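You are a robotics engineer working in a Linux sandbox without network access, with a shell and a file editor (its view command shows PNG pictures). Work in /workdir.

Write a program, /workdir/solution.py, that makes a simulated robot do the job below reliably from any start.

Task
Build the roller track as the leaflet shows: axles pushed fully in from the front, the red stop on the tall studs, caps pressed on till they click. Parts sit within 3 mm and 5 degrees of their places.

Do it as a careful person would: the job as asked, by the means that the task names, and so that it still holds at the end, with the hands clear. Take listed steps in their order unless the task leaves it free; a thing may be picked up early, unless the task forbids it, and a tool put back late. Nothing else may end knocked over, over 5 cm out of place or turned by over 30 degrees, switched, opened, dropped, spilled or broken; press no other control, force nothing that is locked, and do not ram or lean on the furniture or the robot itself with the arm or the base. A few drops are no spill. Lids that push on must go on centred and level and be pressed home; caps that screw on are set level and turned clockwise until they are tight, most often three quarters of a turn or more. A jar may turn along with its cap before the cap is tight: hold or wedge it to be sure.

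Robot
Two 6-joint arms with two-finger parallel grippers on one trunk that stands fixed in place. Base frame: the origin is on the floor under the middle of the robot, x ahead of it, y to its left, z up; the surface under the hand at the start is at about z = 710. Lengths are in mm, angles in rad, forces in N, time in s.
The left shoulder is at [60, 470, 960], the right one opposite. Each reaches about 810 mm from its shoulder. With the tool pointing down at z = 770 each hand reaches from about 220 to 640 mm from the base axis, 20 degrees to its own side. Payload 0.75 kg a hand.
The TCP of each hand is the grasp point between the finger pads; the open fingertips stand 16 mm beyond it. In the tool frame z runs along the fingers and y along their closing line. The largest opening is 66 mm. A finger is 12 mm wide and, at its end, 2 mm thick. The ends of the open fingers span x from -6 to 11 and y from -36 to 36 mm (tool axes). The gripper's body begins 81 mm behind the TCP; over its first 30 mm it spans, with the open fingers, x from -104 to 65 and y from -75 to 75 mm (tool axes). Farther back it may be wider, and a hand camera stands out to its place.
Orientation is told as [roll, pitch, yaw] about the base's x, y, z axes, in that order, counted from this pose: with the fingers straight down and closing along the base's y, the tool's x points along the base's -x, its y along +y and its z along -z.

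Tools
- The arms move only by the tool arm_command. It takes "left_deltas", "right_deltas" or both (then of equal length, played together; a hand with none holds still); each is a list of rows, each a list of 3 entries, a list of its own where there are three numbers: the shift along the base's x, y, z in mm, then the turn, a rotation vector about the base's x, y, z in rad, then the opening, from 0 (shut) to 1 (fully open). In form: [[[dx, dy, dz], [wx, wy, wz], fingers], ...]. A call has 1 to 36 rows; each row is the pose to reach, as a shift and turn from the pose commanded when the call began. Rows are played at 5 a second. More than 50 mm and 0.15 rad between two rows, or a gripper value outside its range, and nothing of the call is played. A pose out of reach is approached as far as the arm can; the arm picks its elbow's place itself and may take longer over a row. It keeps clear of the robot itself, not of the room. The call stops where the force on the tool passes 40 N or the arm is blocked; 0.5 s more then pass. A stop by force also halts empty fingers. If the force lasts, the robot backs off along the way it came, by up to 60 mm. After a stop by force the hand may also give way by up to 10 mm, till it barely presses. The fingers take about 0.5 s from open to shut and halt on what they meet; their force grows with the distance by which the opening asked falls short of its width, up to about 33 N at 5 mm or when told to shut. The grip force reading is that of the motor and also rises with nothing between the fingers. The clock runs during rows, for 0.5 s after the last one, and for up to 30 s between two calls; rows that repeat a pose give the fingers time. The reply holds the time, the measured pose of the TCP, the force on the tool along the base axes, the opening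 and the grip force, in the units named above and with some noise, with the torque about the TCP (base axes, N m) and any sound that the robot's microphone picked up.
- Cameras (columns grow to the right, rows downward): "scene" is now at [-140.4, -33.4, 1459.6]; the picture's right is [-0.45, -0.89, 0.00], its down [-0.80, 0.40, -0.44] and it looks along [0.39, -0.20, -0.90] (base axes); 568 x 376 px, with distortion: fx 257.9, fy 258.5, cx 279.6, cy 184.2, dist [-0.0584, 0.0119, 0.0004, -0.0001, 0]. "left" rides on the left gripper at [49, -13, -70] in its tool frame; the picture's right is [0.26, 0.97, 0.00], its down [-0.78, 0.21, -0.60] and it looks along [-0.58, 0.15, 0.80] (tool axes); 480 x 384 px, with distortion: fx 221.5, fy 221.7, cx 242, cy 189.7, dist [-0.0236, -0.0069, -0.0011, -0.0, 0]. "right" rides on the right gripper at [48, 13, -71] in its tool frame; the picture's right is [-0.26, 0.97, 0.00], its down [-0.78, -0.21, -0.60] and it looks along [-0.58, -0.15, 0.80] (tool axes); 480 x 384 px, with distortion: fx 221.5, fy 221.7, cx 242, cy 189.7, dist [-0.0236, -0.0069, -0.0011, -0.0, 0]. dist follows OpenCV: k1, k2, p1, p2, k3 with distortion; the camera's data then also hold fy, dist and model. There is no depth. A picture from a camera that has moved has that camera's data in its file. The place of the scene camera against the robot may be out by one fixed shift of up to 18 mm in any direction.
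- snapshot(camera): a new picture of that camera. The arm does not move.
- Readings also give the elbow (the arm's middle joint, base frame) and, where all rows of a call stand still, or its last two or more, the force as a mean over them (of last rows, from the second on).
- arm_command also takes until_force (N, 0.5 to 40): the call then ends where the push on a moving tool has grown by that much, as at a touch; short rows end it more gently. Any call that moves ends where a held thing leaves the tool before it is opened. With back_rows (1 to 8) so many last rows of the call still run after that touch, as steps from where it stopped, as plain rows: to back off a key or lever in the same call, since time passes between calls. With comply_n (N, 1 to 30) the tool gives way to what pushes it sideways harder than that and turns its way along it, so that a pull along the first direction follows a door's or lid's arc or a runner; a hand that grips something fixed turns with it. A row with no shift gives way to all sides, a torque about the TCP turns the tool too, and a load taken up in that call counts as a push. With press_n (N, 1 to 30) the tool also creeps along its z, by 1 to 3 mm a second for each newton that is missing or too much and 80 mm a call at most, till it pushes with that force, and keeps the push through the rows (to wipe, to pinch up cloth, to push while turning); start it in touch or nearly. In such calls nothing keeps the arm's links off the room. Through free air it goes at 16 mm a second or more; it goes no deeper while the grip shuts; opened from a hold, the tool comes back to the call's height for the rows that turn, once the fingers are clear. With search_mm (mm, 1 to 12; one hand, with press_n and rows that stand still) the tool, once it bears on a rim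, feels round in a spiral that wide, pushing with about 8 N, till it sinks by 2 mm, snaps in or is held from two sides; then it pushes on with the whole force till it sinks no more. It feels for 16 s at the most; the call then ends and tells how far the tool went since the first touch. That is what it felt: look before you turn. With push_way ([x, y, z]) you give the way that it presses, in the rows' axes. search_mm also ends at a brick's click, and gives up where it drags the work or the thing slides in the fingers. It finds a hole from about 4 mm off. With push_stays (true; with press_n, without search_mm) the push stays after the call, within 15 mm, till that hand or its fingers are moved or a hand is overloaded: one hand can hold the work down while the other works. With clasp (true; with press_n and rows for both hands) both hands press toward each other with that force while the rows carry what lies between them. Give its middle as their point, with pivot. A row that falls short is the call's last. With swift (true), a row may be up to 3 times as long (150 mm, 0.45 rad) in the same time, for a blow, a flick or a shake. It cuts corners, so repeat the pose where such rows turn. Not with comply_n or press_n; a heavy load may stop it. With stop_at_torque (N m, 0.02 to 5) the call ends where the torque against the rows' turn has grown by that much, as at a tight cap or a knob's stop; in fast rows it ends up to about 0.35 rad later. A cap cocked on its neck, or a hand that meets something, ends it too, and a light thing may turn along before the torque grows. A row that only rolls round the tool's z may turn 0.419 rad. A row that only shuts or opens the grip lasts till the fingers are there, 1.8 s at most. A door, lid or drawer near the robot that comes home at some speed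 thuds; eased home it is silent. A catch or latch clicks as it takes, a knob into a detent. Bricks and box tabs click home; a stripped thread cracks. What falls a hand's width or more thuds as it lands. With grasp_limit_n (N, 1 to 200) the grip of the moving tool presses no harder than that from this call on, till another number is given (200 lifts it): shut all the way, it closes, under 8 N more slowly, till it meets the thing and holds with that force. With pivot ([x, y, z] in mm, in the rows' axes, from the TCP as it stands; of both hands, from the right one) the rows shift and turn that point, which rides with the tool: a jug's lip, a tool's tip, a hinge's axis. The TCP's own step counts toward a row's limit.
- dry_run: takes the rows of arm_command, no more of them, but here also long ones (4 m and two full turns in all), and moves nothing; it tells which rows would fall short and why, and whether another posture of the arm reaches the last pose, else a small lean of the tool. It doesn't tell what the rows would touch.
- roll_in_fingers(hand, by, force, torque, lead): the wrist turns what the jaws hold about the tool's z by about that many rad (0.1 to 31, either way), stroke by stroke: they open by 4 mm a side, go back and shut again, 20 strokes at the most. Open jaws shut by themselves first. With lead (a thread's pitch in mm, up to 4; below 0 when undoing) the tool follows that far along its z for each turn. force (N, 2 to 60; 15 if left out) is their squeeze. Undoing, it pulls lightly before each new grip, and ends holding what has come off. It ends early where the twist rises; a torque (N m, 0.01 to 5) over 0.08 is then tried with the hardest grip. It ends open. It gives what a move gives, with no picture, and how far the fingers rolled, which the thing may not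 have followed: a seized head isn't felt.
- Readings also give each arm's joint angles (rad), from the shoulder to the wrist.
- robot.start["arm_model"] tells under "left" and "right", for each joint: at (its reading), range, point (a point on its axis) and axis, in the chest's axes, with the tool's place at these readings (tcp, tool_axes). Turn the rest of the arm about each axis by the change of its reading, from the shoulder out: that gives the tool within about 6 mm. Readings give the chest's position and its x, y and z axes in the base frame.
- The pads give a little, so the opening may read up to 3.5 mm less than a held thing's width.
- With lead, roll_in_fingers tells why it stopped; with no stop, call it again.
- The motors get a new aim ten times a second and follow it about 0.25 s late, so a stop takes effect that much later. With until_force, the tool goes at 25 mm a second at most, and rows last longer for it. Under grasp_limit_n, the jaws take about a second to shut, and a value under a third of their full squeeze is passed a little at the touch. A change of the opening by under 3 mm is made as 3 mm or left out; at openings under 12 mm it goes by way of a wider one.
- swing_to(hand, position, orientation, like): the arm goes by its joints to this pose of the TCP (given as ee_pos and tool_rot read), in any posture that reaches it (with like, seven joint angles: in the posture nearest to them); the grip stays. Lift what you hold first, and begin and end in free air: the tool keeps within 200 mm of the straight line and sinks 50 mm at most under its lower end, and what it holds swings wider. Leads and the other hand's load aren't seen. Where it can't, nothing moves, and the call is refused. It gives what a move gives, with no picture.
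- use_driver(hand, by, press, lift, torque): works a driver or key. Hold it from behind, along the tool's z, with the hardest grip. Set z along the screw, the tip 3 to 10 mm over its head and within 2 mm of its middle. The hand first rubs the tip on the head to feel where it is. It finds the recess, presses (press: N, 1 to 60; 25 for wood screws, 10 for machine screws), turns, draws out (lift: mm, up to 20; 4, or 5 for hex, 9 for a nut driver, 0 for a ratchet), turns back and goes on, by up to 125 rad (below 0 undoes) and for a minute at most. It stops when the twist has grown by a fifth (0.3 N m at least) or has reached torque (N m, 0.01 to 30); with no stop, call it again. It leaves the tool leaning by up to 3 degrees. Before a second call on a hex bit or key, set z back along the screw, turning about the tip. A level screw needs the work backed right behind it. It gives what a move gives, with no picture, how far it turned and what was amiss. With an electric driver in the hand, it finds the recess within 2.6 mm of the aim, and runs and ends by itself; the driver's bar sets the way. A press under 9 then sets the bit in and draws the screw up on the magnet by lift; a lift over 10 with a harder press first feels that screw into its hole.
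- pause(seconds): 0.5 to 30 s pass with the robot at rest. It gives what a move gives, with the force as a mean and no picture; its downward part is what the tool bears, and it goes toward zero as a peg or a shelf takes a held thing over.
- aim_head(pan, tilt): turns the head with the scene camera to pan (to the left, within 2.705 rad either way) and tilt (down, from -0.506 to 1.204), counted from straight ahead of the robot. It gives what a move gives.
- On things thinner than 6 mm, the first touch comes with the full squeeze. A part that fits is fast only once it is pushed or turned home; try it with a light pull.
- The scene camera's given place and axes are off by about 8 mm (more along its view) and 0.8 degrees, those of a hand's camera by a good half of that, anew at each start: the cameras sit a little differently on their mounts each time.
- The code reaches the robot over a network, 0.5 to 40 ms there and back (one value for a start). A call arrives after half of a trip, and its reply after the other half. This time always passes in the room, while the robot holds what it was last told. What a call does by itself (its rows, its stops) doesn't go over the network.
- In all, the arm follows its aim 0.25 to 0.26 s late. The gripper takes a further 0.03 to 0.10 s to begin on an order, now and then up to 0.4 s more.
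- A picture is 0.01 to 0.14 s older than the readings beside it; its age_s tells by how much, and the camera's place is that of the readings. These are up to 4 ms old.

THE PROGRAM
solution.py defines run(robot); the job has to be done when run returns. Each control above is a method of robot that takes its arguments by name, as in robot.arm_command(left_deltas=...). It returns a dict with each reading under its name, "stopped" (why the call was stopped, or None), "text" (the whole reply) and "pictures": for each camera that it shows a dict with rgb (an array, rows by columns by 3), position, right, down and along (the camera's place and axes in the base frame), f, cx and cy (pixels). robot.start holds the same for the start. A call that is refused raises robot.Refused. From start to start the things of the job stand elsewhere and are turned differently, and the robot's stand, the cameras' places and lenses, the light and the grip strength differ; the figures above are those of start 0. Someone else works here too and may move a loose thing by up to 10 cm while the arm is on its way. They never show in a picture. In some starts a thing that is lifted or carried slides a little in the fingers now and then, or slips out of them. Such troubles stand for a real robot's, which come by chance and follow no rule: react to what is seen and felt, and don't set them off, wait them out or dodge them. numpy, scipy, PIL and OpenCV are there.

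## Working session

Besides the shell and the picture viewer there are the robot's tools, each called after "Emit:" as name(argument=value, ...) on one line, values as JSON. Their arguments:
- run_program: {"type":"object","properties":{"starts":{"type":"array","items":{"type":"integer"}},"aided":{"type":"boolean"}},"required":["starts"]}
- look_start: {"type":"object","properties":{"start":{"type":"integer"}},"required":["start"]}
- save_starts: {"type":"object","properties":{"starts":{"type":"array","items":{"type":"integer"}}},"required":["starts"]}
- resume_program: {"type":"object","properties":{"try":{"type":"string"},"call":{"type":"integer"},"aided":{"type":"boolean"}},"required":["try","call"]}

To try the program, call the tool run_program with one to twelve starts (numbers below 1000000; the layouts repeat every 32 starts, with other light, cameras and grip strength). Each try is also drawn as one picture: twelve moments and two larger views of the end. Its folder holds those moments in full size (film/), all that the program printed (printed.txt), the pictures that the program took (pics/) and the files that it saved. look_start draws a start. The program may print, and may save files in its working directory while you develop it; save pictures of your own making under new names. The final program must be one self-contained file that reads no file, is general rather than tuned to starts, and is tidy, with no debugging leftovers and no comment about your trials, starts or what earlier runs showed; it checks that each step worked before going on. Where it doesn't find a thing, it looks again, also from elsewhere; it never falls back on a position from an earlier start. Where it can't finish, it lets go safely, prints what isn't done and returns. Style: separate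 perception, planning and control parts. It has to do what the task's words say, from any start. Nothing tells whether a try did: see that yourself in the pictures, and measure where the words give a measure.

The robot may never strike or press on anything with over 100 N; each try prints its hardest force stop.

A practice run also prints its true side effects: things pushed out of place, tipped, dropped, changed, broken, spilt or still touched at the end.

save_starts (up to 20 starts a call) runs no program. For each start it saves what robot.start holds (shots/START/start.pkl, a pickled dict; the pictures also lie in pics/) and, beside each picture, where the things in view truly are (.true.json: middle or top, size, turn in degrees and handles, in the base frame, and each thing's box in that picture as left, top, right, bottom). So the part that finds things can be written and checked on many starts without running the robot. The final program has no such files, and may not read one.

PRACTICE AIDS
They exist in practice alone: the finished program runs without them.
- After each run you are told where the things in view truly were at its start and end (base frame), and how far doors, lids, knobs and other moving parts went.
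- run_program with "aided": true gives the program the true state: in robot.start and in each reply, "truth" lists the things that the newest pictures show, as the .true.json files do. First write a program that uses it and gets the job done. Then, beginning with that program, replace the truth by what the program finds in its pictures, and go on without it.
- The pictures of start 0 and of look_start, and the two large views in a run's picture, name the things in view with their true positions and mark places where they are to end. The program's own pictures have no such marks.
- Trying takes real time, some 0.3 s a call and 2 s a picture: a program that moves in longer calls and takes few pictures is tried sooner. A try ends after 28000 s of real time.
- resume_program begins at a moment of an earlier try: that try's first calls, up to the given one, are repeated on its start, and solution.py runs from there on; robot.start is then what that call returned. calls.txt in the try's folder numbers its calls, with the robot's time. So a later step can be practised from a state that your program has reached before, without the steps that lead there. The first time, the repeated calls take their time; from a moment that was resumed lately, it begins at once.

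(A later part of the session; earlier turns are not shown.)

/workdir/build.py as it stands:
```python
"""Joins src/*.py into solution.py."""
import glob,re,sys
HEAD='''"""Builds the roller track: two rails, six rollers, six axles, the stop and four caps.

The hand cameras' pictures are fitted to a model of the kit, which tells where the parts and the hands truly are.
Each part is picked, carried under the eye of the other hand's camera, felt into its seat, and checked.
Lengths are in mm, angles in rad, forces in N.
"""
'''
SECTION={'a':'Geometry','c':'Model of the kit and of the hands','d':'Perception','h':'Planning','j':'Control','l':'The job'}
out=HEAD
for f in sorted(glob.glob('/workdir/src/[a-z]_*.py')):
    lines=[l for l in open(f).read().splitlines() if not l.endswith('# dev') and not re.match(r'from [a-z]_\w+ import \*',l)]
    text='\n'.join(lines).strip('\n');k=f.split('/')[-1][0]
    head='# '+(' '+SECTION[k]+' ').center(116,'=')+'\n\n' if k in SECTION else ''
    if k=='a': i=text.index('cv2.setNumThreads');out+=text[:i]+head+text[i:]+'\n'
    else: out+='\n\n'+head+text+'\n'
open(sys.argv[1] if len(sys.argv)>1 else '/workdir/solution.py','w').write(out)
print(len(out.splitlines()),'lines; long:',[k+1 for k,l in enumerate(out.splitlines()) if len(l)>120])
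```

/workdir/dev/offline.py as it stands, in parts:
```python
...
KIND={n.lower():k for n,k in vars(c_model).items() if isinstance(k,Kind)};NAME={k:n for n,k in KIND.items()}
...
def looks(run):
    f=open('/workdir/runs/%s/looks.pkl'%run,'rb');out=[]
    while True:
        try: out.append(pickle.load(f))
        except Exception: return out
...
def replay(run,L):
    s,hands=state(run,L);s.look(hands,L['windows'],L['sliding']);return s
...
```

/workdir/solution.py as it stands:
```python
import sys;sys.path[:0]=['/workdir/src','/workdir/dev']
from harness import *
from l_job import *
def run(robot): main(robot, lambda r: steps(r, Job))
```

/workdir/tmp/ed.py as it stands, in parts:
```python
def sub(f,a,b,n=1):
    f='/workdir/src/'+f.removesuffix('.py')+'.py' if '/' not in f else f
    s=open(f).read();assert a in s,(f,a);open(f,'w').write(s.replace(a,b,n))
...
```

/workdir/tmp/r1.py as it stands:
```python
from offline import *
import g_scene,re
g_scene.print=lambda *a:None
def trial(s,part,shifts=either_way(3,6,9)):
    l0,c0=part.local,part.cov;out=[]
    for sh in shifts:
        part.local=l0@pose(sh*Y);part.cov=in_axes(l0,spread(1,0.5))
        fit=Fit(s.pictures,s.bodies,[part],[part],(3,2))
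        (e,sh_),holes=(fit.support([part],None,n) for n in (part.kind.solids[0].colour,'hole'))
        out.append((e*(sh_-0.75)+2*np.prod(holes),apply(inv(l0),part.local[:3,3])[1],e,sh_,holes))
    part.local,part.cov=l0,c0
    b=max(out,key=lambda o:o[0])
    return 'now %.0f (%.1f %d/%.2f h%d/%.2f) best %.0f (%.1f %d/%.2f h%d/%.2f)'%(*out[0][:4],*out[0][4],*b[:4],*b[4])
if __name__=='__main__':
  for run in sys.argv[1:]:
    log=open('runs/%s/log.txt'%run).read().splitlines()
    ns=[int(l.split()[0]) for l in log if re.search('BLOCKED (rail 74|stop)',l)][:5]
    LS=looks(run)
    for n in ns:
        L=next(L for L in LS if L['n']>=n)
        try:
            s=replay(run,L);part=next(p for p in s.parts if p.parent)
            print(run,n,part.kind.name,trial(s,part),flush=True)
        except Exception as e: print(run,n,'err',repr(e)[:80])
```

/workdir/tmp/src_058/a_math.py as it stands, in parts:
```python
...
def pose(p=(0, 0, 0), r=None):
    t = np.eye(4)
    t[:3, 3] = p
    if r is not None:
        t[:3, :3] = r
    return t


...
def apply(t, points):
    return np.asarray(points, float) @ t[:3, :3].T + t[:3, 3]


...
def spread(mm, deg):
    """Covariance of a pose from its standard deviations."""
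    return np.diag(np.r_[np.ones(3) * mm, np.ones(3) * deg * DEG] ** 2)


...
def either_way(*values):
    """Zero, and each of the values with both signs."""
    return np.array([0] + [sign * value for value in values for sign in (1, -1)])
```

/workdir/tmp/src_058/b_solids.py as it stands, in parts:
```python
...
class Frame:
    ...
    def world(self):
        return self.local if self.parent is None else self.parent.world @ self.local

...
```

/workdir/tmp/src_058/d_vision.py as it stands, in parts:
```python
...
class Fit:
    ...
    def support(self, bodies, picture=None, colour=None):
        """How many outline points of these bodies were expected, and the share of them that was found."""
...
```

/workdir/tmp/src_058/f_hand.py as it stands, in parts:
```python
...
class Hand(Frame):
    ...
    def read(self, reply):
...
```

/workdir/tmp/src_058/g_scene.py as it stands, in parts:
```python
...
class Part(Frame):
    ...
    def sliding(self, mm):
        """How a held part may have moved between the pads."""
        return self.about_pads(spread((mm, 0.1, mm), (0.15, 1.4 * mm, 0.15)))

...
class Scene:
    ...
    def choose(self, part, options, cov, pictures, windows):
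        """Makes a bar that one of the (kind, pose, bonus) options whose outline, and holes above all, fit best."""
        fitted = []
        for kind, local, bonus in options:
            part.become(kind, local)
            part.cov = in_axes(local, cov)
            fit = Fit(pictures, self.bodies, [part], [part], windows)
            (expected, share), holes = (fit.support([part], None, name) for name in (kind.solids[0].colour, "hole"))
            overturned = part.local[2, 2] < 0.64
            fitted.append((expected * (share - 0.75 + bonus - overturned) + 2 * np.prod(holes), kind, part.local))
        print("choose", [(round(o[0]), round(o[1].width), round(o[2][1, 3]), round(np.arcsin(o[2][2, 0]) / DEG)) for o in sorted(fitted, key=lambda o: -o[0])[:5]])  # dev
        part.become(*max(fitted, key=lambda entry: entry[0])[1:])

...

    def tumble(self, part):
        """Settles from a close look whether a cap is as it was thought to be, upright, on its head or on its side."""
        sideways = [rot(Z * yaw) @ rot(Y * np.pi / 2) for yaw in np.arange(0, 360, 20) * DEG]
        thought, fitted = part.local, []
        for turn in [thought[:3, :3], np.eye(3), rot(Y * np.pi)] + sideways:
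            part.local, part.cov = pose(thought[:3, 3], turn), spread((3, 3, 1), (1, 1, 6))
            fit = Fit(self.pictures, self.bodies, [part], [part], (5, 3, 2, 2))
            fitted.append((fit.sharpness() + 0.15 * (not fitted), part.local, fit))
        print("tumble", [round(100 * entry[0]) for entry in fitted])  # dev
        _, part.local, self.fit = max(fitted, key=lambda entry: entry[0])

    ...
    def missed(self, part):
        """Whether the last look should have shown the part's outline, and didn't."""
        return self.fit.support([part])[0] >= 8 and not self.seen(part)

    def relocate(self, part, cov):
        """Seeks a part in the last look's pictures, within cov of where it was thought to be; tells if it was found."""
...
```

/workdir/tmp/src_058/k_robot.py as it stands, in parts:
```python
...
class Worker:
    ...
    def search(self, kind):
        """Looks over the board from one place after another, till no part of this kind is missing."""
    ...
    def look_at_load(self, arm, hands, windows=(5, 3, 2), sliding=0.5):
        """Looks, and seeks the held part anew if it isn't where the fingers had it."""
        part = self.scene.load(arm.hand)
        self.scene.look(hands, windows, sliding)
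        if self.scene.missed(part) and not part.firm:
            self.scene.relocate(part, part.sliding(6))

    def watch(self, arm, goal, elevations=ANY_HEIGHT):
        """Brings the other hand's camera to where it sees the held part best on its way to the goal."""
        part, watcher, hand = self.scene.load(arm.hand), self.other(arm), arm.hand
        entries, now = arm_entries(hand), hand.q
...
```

```bash
cd /workdir && export PYTHONPATH=$PYTHONPATH:tmp:dev && cat > tmp/r2.py <<'EOF'
from r1 import *
for run in sys.argv[1:]:
    LS=[L for L in looks(run) if len(L['sides'])==2 and L['windows']==(8,5,3,2) and any(p[3] and p[0] in('rail','stop') for p in L['parts'])]
    log=open('runs/%s/log.txt'%run).read().splitlines()
    ns=[int(l.split()[0]) for l in log if re.search('BLOCKED (rail 74|stop)',l)]
    for L in LS:
        try:
            s=replay(run,L);part=next(p for p in s.parts if p.parent);t=time.time()
            print(run,L['n'],part.kind.name,trial(s,part,either_way(4,8,12)),'B' if any(0<n-L['n']<25 for n in ns) else '','%.1f'%(time.time()-t),flush=True)
        except Exception as e: print(run,L['n'],'err',repr(e)[:80])
EOF
(python3 tmp/r2.py $(ls runs | grep "^058_") > tmp/r2a.txt 2>&1 &  python3 tmp/r2.py $(ls runs | grep "^044_\|^050_\|^041_") > tmp/r2b.txt 2>&1; wait); cat tmp/r2a.txt tmp/r2b.txt | wc -l; cat tmp/r2a.txt tmp/r2b.txt | awk '{s=$10; gsub(/[(]/,"",s); if (s>1 || s<-1 || $13=="B" || $3=="err") print}' | cut -c1-140
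```

```text
155
058_start416 47 rail now 90 (-0.0 260/0.87 h33/0.88) best 97 (-0.1 264/0.88 h36/0.89)  0.2
058_start416 103 rail now 113 (0.0 232/0.91 h42/0.90) best 116 (0.2 232/0.91 h47/0.83)  0.2
058_start416 897 stop now 89 (-0.0 172/0.98 h28/0.89) best 89 (-0.0 172/0.98 h28/0.89)  0.1
058_start417 37 rail now 63 (0.0 248/0.81 h27/0.89) best 63 (0.0 248/0.81 h27/0.89)  0.2
058_start417 87 rail now 121 (0.0 203/0.99 h37/0.97) best 149 (-0.0 293/0.99 h42/0.95)  0.2
058_start417 873 stop now 67 (-0.0 232/0.87 h26/0.77) best 67 (-0.0 232/0.87 h26/0.77)  0.2
058_start418 45 rail now 106 (0.0 302/0.87 h38/0.92) best 106 (0.0 302/0.87 h38/0.92)  0.2
058_start418 95 rail now 87 (-0.0 245/0.86 h31/0.97) best 91 (0.1 231/0.86 h34/0.97)  0.2
058_start418 831 stop now 77 (-0.0 190/0.91 h26/0.88) best 77 (-0.0 190/0.91 h26/0.88)  0.2
058_start419 69 rail now 100 (0.0 291/0.84 h43/0.86) best 100 (0.0 291/0.84 h43/0.86)  0.2
058_start419 125 rail now 106 (0.0 243/0.91 h38/0.89) best 106 (0.0 243/0.91 h38/0.89)  0.2
058_start419 989 stop now 68 (-0.1 132/0.95 h22/0.95) best 68 (-0.1 132/0.95 h22/0.95)  0.2
058_start421 38 rail now 79 (0.1 265/0.85 h35/0.77) best 79 (0.1 265/0.85 h35/0.77)  0.2
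058_start421 97 rail now 59 (0.0 207/0.75 h36/0.81) best 66 (-0.3 212/0.73 h43/0.81) B 0.2
058_start421 923 stop now 114 (-0.0 188/0.97 h37/0.97) best 114 (-0.0 188/0.97 h37/0.97)  0.1
058_start421 952 stop now 70 (0.0 186/0.95 h17/1.00) best 70 (0.0 186/0.95 h17/1.00)  0.2
058_start425 44 rail now 26 (-1.2 271/0.79 h41/0.17) best 89 (5.2 267/0.81 h41/0.88) B 0.2
058_start425 94 rail now 68 (0.0 259/0.93 h39/0.26) best 145 (7.8 251/0.96 h51/0.90) B 0.2
058_start425 103 rail now 50 (-0.0 242/0.87 h48/0.23) best 92 (8.0 239/0.86 h41/0.80) B 0.2
058_start425 144 rail now 57 (0.2 218/0.89 h44/0.30) best 89 (7.9 217/0.90 h39/0.72)  0.2
058_start425 158 rail now 88 (0.7 209/0.88 h35/0.89) best 89 (1.0 211/0.89 h37/0.81)  0.2
058_start425 161 rail now 89 (0.0 188/0.88 h40/0.80) best 89 (0.0 188/0.88 h40/0.80)  0.2
058_start425 210 rail now 78 (0.0 190/0.84 h33/0.91) best 88 (0.3 189/0.84 h40/0.90)  0.2
058_start425 1051 stop now 54 (0.0 86/0.90 h21/1.00) best 54 (0.0 86/0.90 h21/1.00)  0.1
058_start426 38 rail now 97 (0.1 270/0.91 h29/0.90) best 97 (0.1 270/0.91 h29/0.90)  0.2
058_start426 88 rail now 86 (-0.1 237/0.86 h33/0.91) best 86 (-0.1 237/0.86 h33/0.91)  0.2
058_start426 878 stop now 73 (-0.1 189/0.86 h26/1.00) best 78 (-0.0 221/0.86 h28/0.96)  0.2
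058_start429 65 rail now 96 (0.0 257/0.87 h35/0.94) best 96 (0.0 257/0.87 h35/0.94)  0.2
058_start429 112 rail now 79 (0.0 201/0.87 h30/0.93) best 79 (0.0 201/0.87 h30/0.93)  0.2
058_start429 953 stop now 82 (-0.0 150/0.96 h30/0.83) best 82 (-0.0 150/0.96 h30/0.83)  0.1
058_start430 37 rail now 73 (0.0 293/0.83 h25/1.00) best 85 (-0.3 298/0.82 h35/0.91)  0.2
058_start430 87 rail now 64 (-0.0 223/0.92 h19/0.68) best 66 (0.1 226/0.93 h14/0.86)  0.2
058_start430 879 stop now 84 (0.0 140/0.95 h28/1.00) best 84 (0.0 140/0.95 h28/1.00)  0.2
058_start433 37 rail now 84 (0.0 284/0.81 h38/0.87) best 84 (0.0 284/0.81 h38/0.87)  0.2
058_start433 87 rail now 98 (-0.0 236/0.89 h42/0.79) best 108 (0.1 237/0.89 h43/0.88)  0.2
058_start433 889 stop now 82 (-0.0 164/0.93 h28/0.93) best 82 (-0.0 164/0.93 h28/0.93)  0.2
058_start435 38 rail now 67 (-0.0 293/0.80 h28/0.93) best 68 (0.1 292/0.81 h28/0.89)  0.2
058_start435 89 rail now 89 (0.0 211/0.91 h30/0.93) best 89 (0.0 211/0.91 h30/0.93)  0.2
058_start435 931 stop now 56 (-0.0 82/0.91 h22/0.95) best 56 (-0.0 82/0.91 h22/0.95)  0.1
058_start439 37 rail now 78 (-0.0 274/0.84 h29/0.90) best 79 (0.2 269/0.84 h30/0.90)  0.2
058_start439 93 rail now 62 (0.0 162/0.88 h21/1.00) best 62 (0.0 162/0.88 h21/1.00)  0.2
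058_start439 951 stop now 81 (-0.1 136/0.95 h27/1.00) best 81 (-0.1 136/0.95 h27/1.00) B 0.1
041_start288 65 rail now 102 (0.0 263/0.87 h40/0.88) best 102 (0.0 263/0.87 h40/0.88)  0.2
041_start288 115 rail now 60 (-0.0 204/0.84 h23/0.91) best 66 (0.2 209/0.85 h27/0.85)  0.2
041_start289 37 rail now 81 (0.0 272/0.83 h38/0.79) best 81 (0.0 272/0.83 h38/0.79)  0.2
041_start289 128 rail now 26 (0.0 265/0.67 h38/0.63) best 34 (0.0 271/0.68 h36/0.75)  0.2
041_start289 132 rail now 75 (-0.0 243/0.83 h37/0.76) best 84 (0.1 245/0.81 h41/0.85)  0.2
041_start289 976 stop now 76 (-0.0 117/0.96 h28/0.93) best 76 (-0.0 117/0.96 h28/0.93)  0.1
041_start291 83 rail now 91 (0.0 356/0.87 h28/0.86) best 91 (0.0 356/0.87 h28/0.86)  0.2
041_start291 153 rail now 113 (0.0 278/0.90 h39/0.90) best 113 (0.0 278/0.90 h39/0.90)  0.2
041_start293 59 rail now 68 (-0.0 280/0.81 h25/1.00) best 68 (-0.0 280/0.81 h25/1.00)  0.2
041_start293 112 rail now 141 (0.0 244/0.93 h52/0.92) best 141 (0.0 244/0.93 h52/0.92)  0.2
041_start293 1127 stop now 86 (-0.0 221/0.96 h24/0.83) best 86 (-0.0 221/0.96 h24/0.83)  0.2
041_start293 1155 stop now 56 (0.1 142/0.94 h15/1.00) best 56 (0.1 142/0.94 h15/1.00)  0.1
041_start295 37 rail now 78 (0.0 242/0.80 h34/0.97) best 80 (-0.2 242/0.81 h38/0.87) B 0.2
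041_start295 147 rail now 91 (0.0 164/0.95 h34/0.85) best 91 (0.0 164/0.95 h34/0.85)  0.2
041_start295 151 rail now 64 (-0.0 154/0.94 h18/0.94) best 64 (-0.0 154/0.94 h18/0.94)  0.2
041_start295 1067 stop now 74 (0.0 158/0.97 h19/1.00) best 74 (0.0 158/0.97 h19/1.00)  0.2
041_start295 1071 stop now 105 (-0.0 191/0.94 h39/0.87) best 105 (-0.0 191/0.94 h39/0.87)  0.1
041_start295 1099 stop now 97 (0.0 229/0.92 h32/0.91) best 97 (0.0 229/0.92 h32/0.91)  0.2
041_start297 37 rail now 96 (0.0 258/0.89 h32/0.94) best 96 (0.0 258/0.89 h32/0.94) B 0.2
041_start297 142 rail now 70 (0.1 194/1.00 h19/0.58) best 74 (-0.3 190/0.99 h24/0.58)  0.2
041_start297 1147 stop now 76 (-0.2 124/0.98 h34/0.71) best 76 (-0.2 124/0.98 h34/0.71)  0.1
041_start300 59 rail now 114 (0.0 339/0.91 h36/0.81) best 114 (0.0 339/0.91 h36/0.81)  0.2
041_start300 119 rail now 75 (-0.0 223/0.80 h38/0.84) best 79 (-0.2 228/0.80 h40/0.85)  0.2
041_start300 1041 stop now -30 (0.4 241/0.63 h33/0.00) best -30 (0.4 241/0.63 h33/0.00) B 0.2
041_start300 1094 stop now -56 (-0.3 252/0.49 h31/0.16) best -56 (-0.3 252/0.49 h31/0.16) B 0.2
041_start300 1103 stop now -48 (-0.2 237/0.52 h30/0.10) best -48 (-0.2 237/0.52 h30/0.10) B 0.2
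041_start300 1150 stop now -31 (-0.3 205/0.60 h31/0.00) best -28 (2.1 182/0.53 h35/0.17) B 0.2
041_start300 1160 stop now -30 (-0.0 182/0.55 h24/0.12) best -7 (1.3 149/0.66 h28/0.11) B 0.1
041_start300 1201 stop now -29 (0.0 174/0.59 h29/0.00) best -19 (2.7 153/0.63 h24/0.00) B 0.2
041_start300 1210 stop now -29 (0.6 174/0.58 h29/0.00) best -18 (10.5 142/0.60 h25/0.08) B 0.2
041_start300 1251 stop now 8 (0.0 146/0.79 h29/0.03) best 8 (0.0 146/0.79 h29/0.03) B 0.2
041_start300 1261 stop now -8 (0.1 156/0.69 h23/0.04) best -8 (0.1 156/0.69 h23/0.04) B 0.1
041_start300 1308 stop now -13 (0.2 166/0.64 h25/0.08) best -5 (-8.5 144/0.63 h28/0.21) B 0.1
041_start300 1318 stop now 6 (-0.0 166/0.77 h31/0.06) best 14 (-1.2 153/0.83 h32/0.03) B 0.2
041_start300 1362 stop now 14 (-0.0 165/0.80 h33/0.09) best 16 (-1.1 159/0.84 h38/0.03) B 0.2
041_start300 1372 stop now -12 (-0.1 162/0.67 h25/0.04) best -12 (-0.1 162/0.67 h25/0.04) B 0.2
041_start300 1416 stop now -10 (0.1 157/0.65 h26/0.12) best -10 (0.1 157/0.65 h26/0.12)  0.2
041_start300 1427 stop now -4 (-0.3 173/0.73 h32/0.00) best -4 (-0.3 173/0.73 h32/0.00)  0.2
041_start302 100 rail now 101 (0.0 340/0.94 h25/0.72) best 101 (0.0 340/0.94 h25/0.72)  0.2
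041_start302 105 rail now 140 (-0.0 346/0.95 h45/0.80) best 140 (-0.0 346/0.95 h45/0.80)  0.2
041_start302 159 rail now 97 (0.0 218/0.90 h35/0.91) best 98 (0.1 226/0.87 h38/0.92)  0.2
041_start302 1099 stop now 75 (-0.0 93/1.00 h26/1.00) best 75 (-0.0 93/1.00 h26/1.00)  0.1
044_start320 43 rail now 75 (0.0 253/0.93 h24/0.62) best 75 (0.0 253/0.93 h24/0.62)  0.2
044_start320 159 rail now 28 (-0.1 313/0.78 h35/0.26) best 28 (-0.1 313/0.78 h35/0.26)  0.2
044_start320 164 rail now 43 (-0.0 216/0.87 h20/0.45) best 43 (-0.0 216/0.87 h20/0.45)  0.2
044_start321 102 rail now -82 (1.1 324/0.48 h67/0.04) best -78 (-3.7 332/0.47 h60/0.12) B 0.2
044_start321 107 rail now 33 (0.4 276/0.86 h52/0.04) best 70 (-9.3 285/0.93 h42/0.21) B 0.2
044_start321 193 rail now 122 (0.0 232/0.92 h45/0.91) best 124 (0.2 222/0.92 h45/0.96)  0.2
044_start322 47 rail now 117 (0.0 259/0.87 h43/1.00) best 117 (0.0 259/0.87 h43/1.00)  0.2
044_start322 135 rail now 46 (0.0 232/0.78 h36/0.53) best 46 (0.0 232/0.78 h36/0.53)  0.2
044_start322 139 rail now 55 (-0.0 191/0.75 h27/1.00) best 59 (0.1 184/0.78 h27/1.00)  0.2
044_start322 1011 stop now 56 (0.0 134/0.93 h16/1.00) best 56 (0.0 134/0.93 h16/1.00)  0.2
044_start322 1015 stop now 86 (-0.1 127/0.97 h29/1.00) best 86 (-0.1 127/0.97 h29/1.00)  0.1
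044_start322 1043 stop now 34 (-0.1 146/0.79 h14/1.00) best 34 (-0.1 146/0.79 h14/1.00)  0.1
044_start323 75 rail now 107 (1.7 265/0.88 h41/0.90) best 107 (1.7 265/0.88 h41/0.90)  0.2
044_start323 185 rail now -54 (-0.2 300/0.54 h39/0.10) best -54 (-0.2 300/0.54 h39/0.10) B 0.2
044_start323 189 rail now 10 (0.0 186/0.81 h21/0.00) best 25 (5.2 192/0.88 h22/0.00) B 0.2
044_start325 102 rail now 6 (0.2 250/0.77 h29/0.00) best 11 (-3.6 254/0.79 h27/0.00)  0.2
044_start325 106 rail now 72 (-0.0 285/0.91 h36/0.36) best 72 (-0.0 285/0.91 h36/0.36)  0.2
044_start325 162 rail now 62 (0.1 185/0.96 h12/1.00) best 63 (0.5 187/0.97 h12/0.92)  0.2
044_start329 38 rail now 108 (0.0 264/0.89 h36/1.00) best 108 (0.0 264/0.89 h36/1.00)  0.2
044_start329 158 rail now 7 (-0.2 222/0.78 h36/0.00) best 19 (-12.0 227/0.82 h36/0.03) B 0.2
044_start329 206 rail now -36 (0.1 249/0.61 h36/0.00) best -26 (-11.5 246/0.62 h42/0.07)  0.2
044_start329 217 rail now -24 (0.7 233/0.63 h27/0.07) best -20 (12.4 230/0.66 h33/0.03)  0.2
044_start329 220 rail now -26 (-0.1 231/0.58 h29/0.21) best -26 (-0.1 231/0.58 h29/0.21)  0.2
044_start329 228 rail now -41 (-0.3 240/0.58 h30/0.00) best -29 (12.4 233/0.60 h29/0.10) B 0.2
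044_start329 236 rail now 9 (0.2 172/0.78 h26/0.08) best 9 (0.2 172/0.78 h26/0.08) B 0.2
044_start329 240 rail now -12 (-0.1 177/0.68 h20/0.00) best -10 (-8.1 172/0.69 h24/0.00) B 0.2
044_start329 278 rail now -9 (0.0 181/0.67 h28/0.11) best -9 (0.0 181/0.67 h28/0.11) B 0.2
044_start329 288 rail now 28 (0.0 160/0.86 h44/0.11) best 28 (0.0 160/0.86 h44/0.11) B 0.2
044_start329 326 rail now -5 (-0.3 217/0.73 h41/0.00) best -2 (11.8 212/0.74 h47/0.00)  0.2
044_start329 337 rail now 11 (-0.2 204/0.80 h14/0.00) best 16 (-8.2 202/0.83 h12/0.00)  0.2
044_start329 345 rail now 24 (-0.0 154/0.90 h40/0.03) best 25 (3.9 152/0.91 h39/0.00)  0.2
044_start329 353 rail now 3 (0.1 177/0.77 h25/0.00) best 9 (-9.2 174/0.75 h41/0.12)  0.2
044_start329 358 rail now 8 (0.0 190/0.79 h32/0.00) best 15 (-11.7 192/0.79 h36/0.11)  0.2
044_start329 364 rail now -7 (0.0 196/0.71 h31/0.00) best -2 (-7.1 187/0.71 h43/0.07)  0.2
044_start329 369 rail now 1 (0.0 196/0.76 h28/0.00) best 9 (-11.4 197/0.77 h39/0.08)  0.2
044_start329 384 rail now -68 (0.0 210/0.43 h39/0.00) best -66 (-5.1 206/0.40 h39/0.08)  0.2
044_start329 390 rail now -60 (0.2 223/0.47 h44/0.02) best -52 (7.6 217/0.50 h42/0.02)  0.2
044_start329 398 rail now -105 (0.2 231/0.29 h44/0.02) best -98 (7.7 222/0.31 h49/0.00)  0.2
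044_start330 133 rail now 132 (-0.0 254/0.96 h48/0.81) best 132 (-0.0 254/0.96 h48/0.81)  0.2
044_start330 137 rail now 164 (-0.0 246/0.99 h69/0.77) best 164 (-0.0 246/0.99 h69/0.77)  0.2
044_start330 188 rail now 100 (0.0 230/0.98 h28/0.82) best 100 (0.0 230/0.98 h28/0.82) B 0.2
044_start330 1150 stop now 54 (-0.1 146/0.81 h35/0.66) best 54 (-0.1 146/0.81 h35/0.66)  0.1
044_start330 1155 stop now 94 (-0.0 154/0.99 h38/0.74) best 94 (-0.0 154/0.99 h38/0.74)  0.1
044_start330 1187 stop now 7 (-0.0 165/0.71 h30/0.23) best 47 (15.2 164/0.84 h21/0.76) B 0.1
044_start330 1225 stop now 15 (0.4 134/0.81 h15/0.20) best 56 (7.3 140/0.94 h15/1.00)  0.1
044_start330 1235 stop now 64 (-0.0 146/0.86 h25/0.96) best 64 (-0.0 146/0.86 h25/0.96)  0.1
044_start332 37 rail now 114 (0.0 283/0.92 h36/0.92) best 114 (0.0 283/0.92 h36/0.92)  0.2
044_start332 136 rail now 87 (0.1 288/0.91 h28/0.71) best 87 (0.1 288/0.91 h28/0.71)  0.2
044_start332 140 rail now 81 (0.0 285/0.85 h29/0.93) best 81 (0.0 285/0.85 h29/0.93)  0.2
044_start332 210 rail now 13 (-0.0 324/0.73 h33/0.30) best 13 (-0.0 324/0.73 h33/0.30)  0.2
044_start332 214 rail now 86 (0.1 293/0.96 h32/0.41) best 93 (-0.3 288/0.97 h31/0.48)  0.2
044_start334 59 rail now 97 (-0.0 281/0.83 h39/0.97) best 97 (-0.0 281/0.83 h39/0.97)  0.2
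044_start334 124 rail now 64 (-0.1 247/0.82 h44/0.52) best 66 (-0.4 257/0.82 h41/0.59)  0.2
044_start334 129 rail now 69 (-0.0 208/0.90 h20/0.95) best 69 (-0.0 208/0.90 h20/0.95)  0.2
044_start334 201 rail now 10 (-0.0 282/0.76 h39/0.10) best 14 (-7.8 286/0.77 h47/0.11)  0.2
044_start334 204 rail now 48 (-0.0 210/0.90 h21/0.38) best 48 (-0.0 210/0.90 h21/0.38)  0.2
044_start337 101 rail now 11 (-0.2 270/0.74 h28/0.25) best 11 (-0.2 270/0.74 h28/0.25) B 0.2
044_start337 105 rail now 32 (0.1 293/0.82 h31/0.19) best 36 (-1.0 296/0.82 h31/0.26) B 0.2
044_start337 161 rail now 98 (-0.0 235/0.92 h30/0.97) best 106 (0.1 230/0.92 h35/0.97)  0.2
044_start339 130 rail now 30 (0.2 280/0.83 h47/0.09) best 30 (0.2 280/0.83 h47/0.09)  0.2
044_start339 135 rail now 42 (0.0 246/0.90 h36/0.06) best 42 (0.0 246/0.90 h36/0.06)  0.2
044_start339 182 rail now 104 (0.0 219/0.88 h42/0.90) best 104 (0.0 219/0.88 h42/0.90)  0.2
050_start355 69 rail now 92 (-0.1 286/0.83 h42/0.83) best 92 (-0.1 286/0.83 h42/0.83)  0.2
050_start355 119 rail now 132 (-0.0 245/0.91 h47/0.98) best 132 (-0.0 245/0.91 h47/0.98)  0.2
050_start355 1047 stop now 76 (-0.0 126/0.96 h25/1.00) best 76 (-0.0 126/0.96 h25/1.00)  0.1
050_start371 38 rail now 107 (0.0 322/0.91 h37/0.76) best 107 (-1.1 324/0.91 h38/0.71)  0.2
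050_start371 86 rail now 113 (-0.0 294/0.94 h31/0.94) best 113 (-0.0 294/0.94 h31/0.94)  0.2
050_start371 962 stop now 50 (-0.1 83/0.92 h20/0.90) best 50 (-0.1 83/0.92 h20/0.90)  0.1
```

```bash
cd /workdir && export PYTHONPATH=$PYTHONPATH:tmp:dev && cat > tmp/e5.py <<'EOF'
from ed import *
f='src/g_scene.py'
sub(f,'overturned = part.local[2, 2] < 0.64','overturned = part.world[2, 2] < 0.64')
sub(f,'''    def tumble(self, part):''','''    def realign(self, part):
        """If the last look should have shown the holes of a held bar, and didn't, seeks them along it."""
        expected, share = self.fit.support([part], None, "hole")
        if expected >= 12 and share < 0.5:
            options = [(part.kind, part.local @ pose(shift * Y), 0.08 * (shift == 0)) for shift in either_way(4, 8, 12)]
            self.choose(part, options, spread(1, 0.5), self.pictures, (3, 2))

    def tumble(self, part):''')
f='src/k_robot.py'
sub(f,'''            self.scene.relocate(part, part.sliding(6))

    def watch''','''            self.scene.relocate(part, part.sliding(6))
        elif part.kind.twin:
            self.scene.realign(part)

    def watch''')
EOF
python3 tmp/e5.py; cat > tmp/r3.py <<'EOF'
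from r1 import *
tot=trig=0
for run in sys.argv[1:]:
    for L in looks(run):
        if any(p[3] and KIND[p[0]].twin for p in L['parts']):
            s=replay(run,L);part=next(p for p in s.parts if p.parent);l0=part.local;tot+=1
            if s.missed(part): continue
            h=s.fit.support([part],None,'hole');s.realign(part)
            if part.local is not l0:
                d=apply(inv(l0),part.local[:3,3]);trig+=1
                if abs(d).max()>1 and not('425' in run and 47<L['n']<155): print(run,L['n'],part.kind.name,len(L['sides']),'h%d/%.2f'%h,d,flush=True)
print(tot,trig)
EOF
R=($(ls runs | grep "^058_\|^050_")); (python3 tmp/r3.py ${R[@]:0:7} > tmp/r2a.txt 2>&1 &  python3 tmp/r3.py ${R[@]:7} > tmp/r2b.txt 2>&1; wait); cat tmp/r2a.txt tmp/r2b.txt | cut -c1-140 | head -50
```

```text
225 3
058_start425 40 rail 1 h21/0.43 [ 0.4  3.7 -0.3]
058_start425 44 rail 2 h39/0.18 [-0.   5.2  0. ]
058_start425 47 rail 2 h37/0.22 [-0.   6.8 -0. ]
252 43
```

```bash
cd /workdir && python3 build.py tmp/solution_059.py && sed -n 1,40p tmp/solution_059.py && grep -n "^# [-=]\|^# [A-Z][A-Z]" tmp/solution_059.py; grep -n "print(\|dev\b" tmp/solution_059.py; python3 -m pyflakes tmp/solution_059.py 2>&1 | head
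```

```text
2607 lines; long: []
"""Builds the roller track: two rails, six rollers, six axles, the stop and four caps.

The hand cameras' pictures are fitted to a model of the kit, which tells where the parts and the hands truly are.
Each part is picked, carried under the eye of the other hand's camera, felt into its seat, and checked.
Lengths are in mm, angles in rad, forces in N.
"""
from collections import namedtuple
from contextlib import suppress
from copy import copy
from functools import cache
from itertools import product, takewhile

import cv2
import numpy as np
from scipy.linalg import block_diag
from scipy.spatial import ConvexHull, cKDTree
from scipy.spatial.transform import Rotation

# ===================================================== Geometry =====================================================

cv2.setNumThreads(1)
X, Y, Z = np.eye(3)
DEG = np.pi / 180


def norm(v):
    return float(np.linalg.norm(v))


def unit(v):
    return np.asarray(v, float) / norm(v)


def rot(w):
    """Rotation matrix of a rotation vector."""
    return cv2.Rodrigues(np.asarray(w, float))[0]


def rotvec(r):
    return Rotation.from_matrix(r).as_rotvec()
19:# ===================================================== Geometry =====================================================
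202:# ======================================== Model of the kit and of the hands =========================================
317:# ==================================================== Perception ====================================================
1284:# ===================================================== Planning =====================================================
1841:# ===================================================== Control ======================================================
2261:# ===================================================== The job ======================================================
2607:    print("Not done: " + "; ".join(undone) if undone else "The roller track is built.")
python3.13: No module named pyflakes
```

```bash
cd /workdir && rm -rf tmp/src_059 && cp -r src tmp/src_059 && cat solution.py
```

```text
import sys;sys.path[:0]=['/workdir/src','/workdir/dev']
from harness import *
from l_job import *
def run(robot): main(robot, lambda r: steps(r, Job))
```

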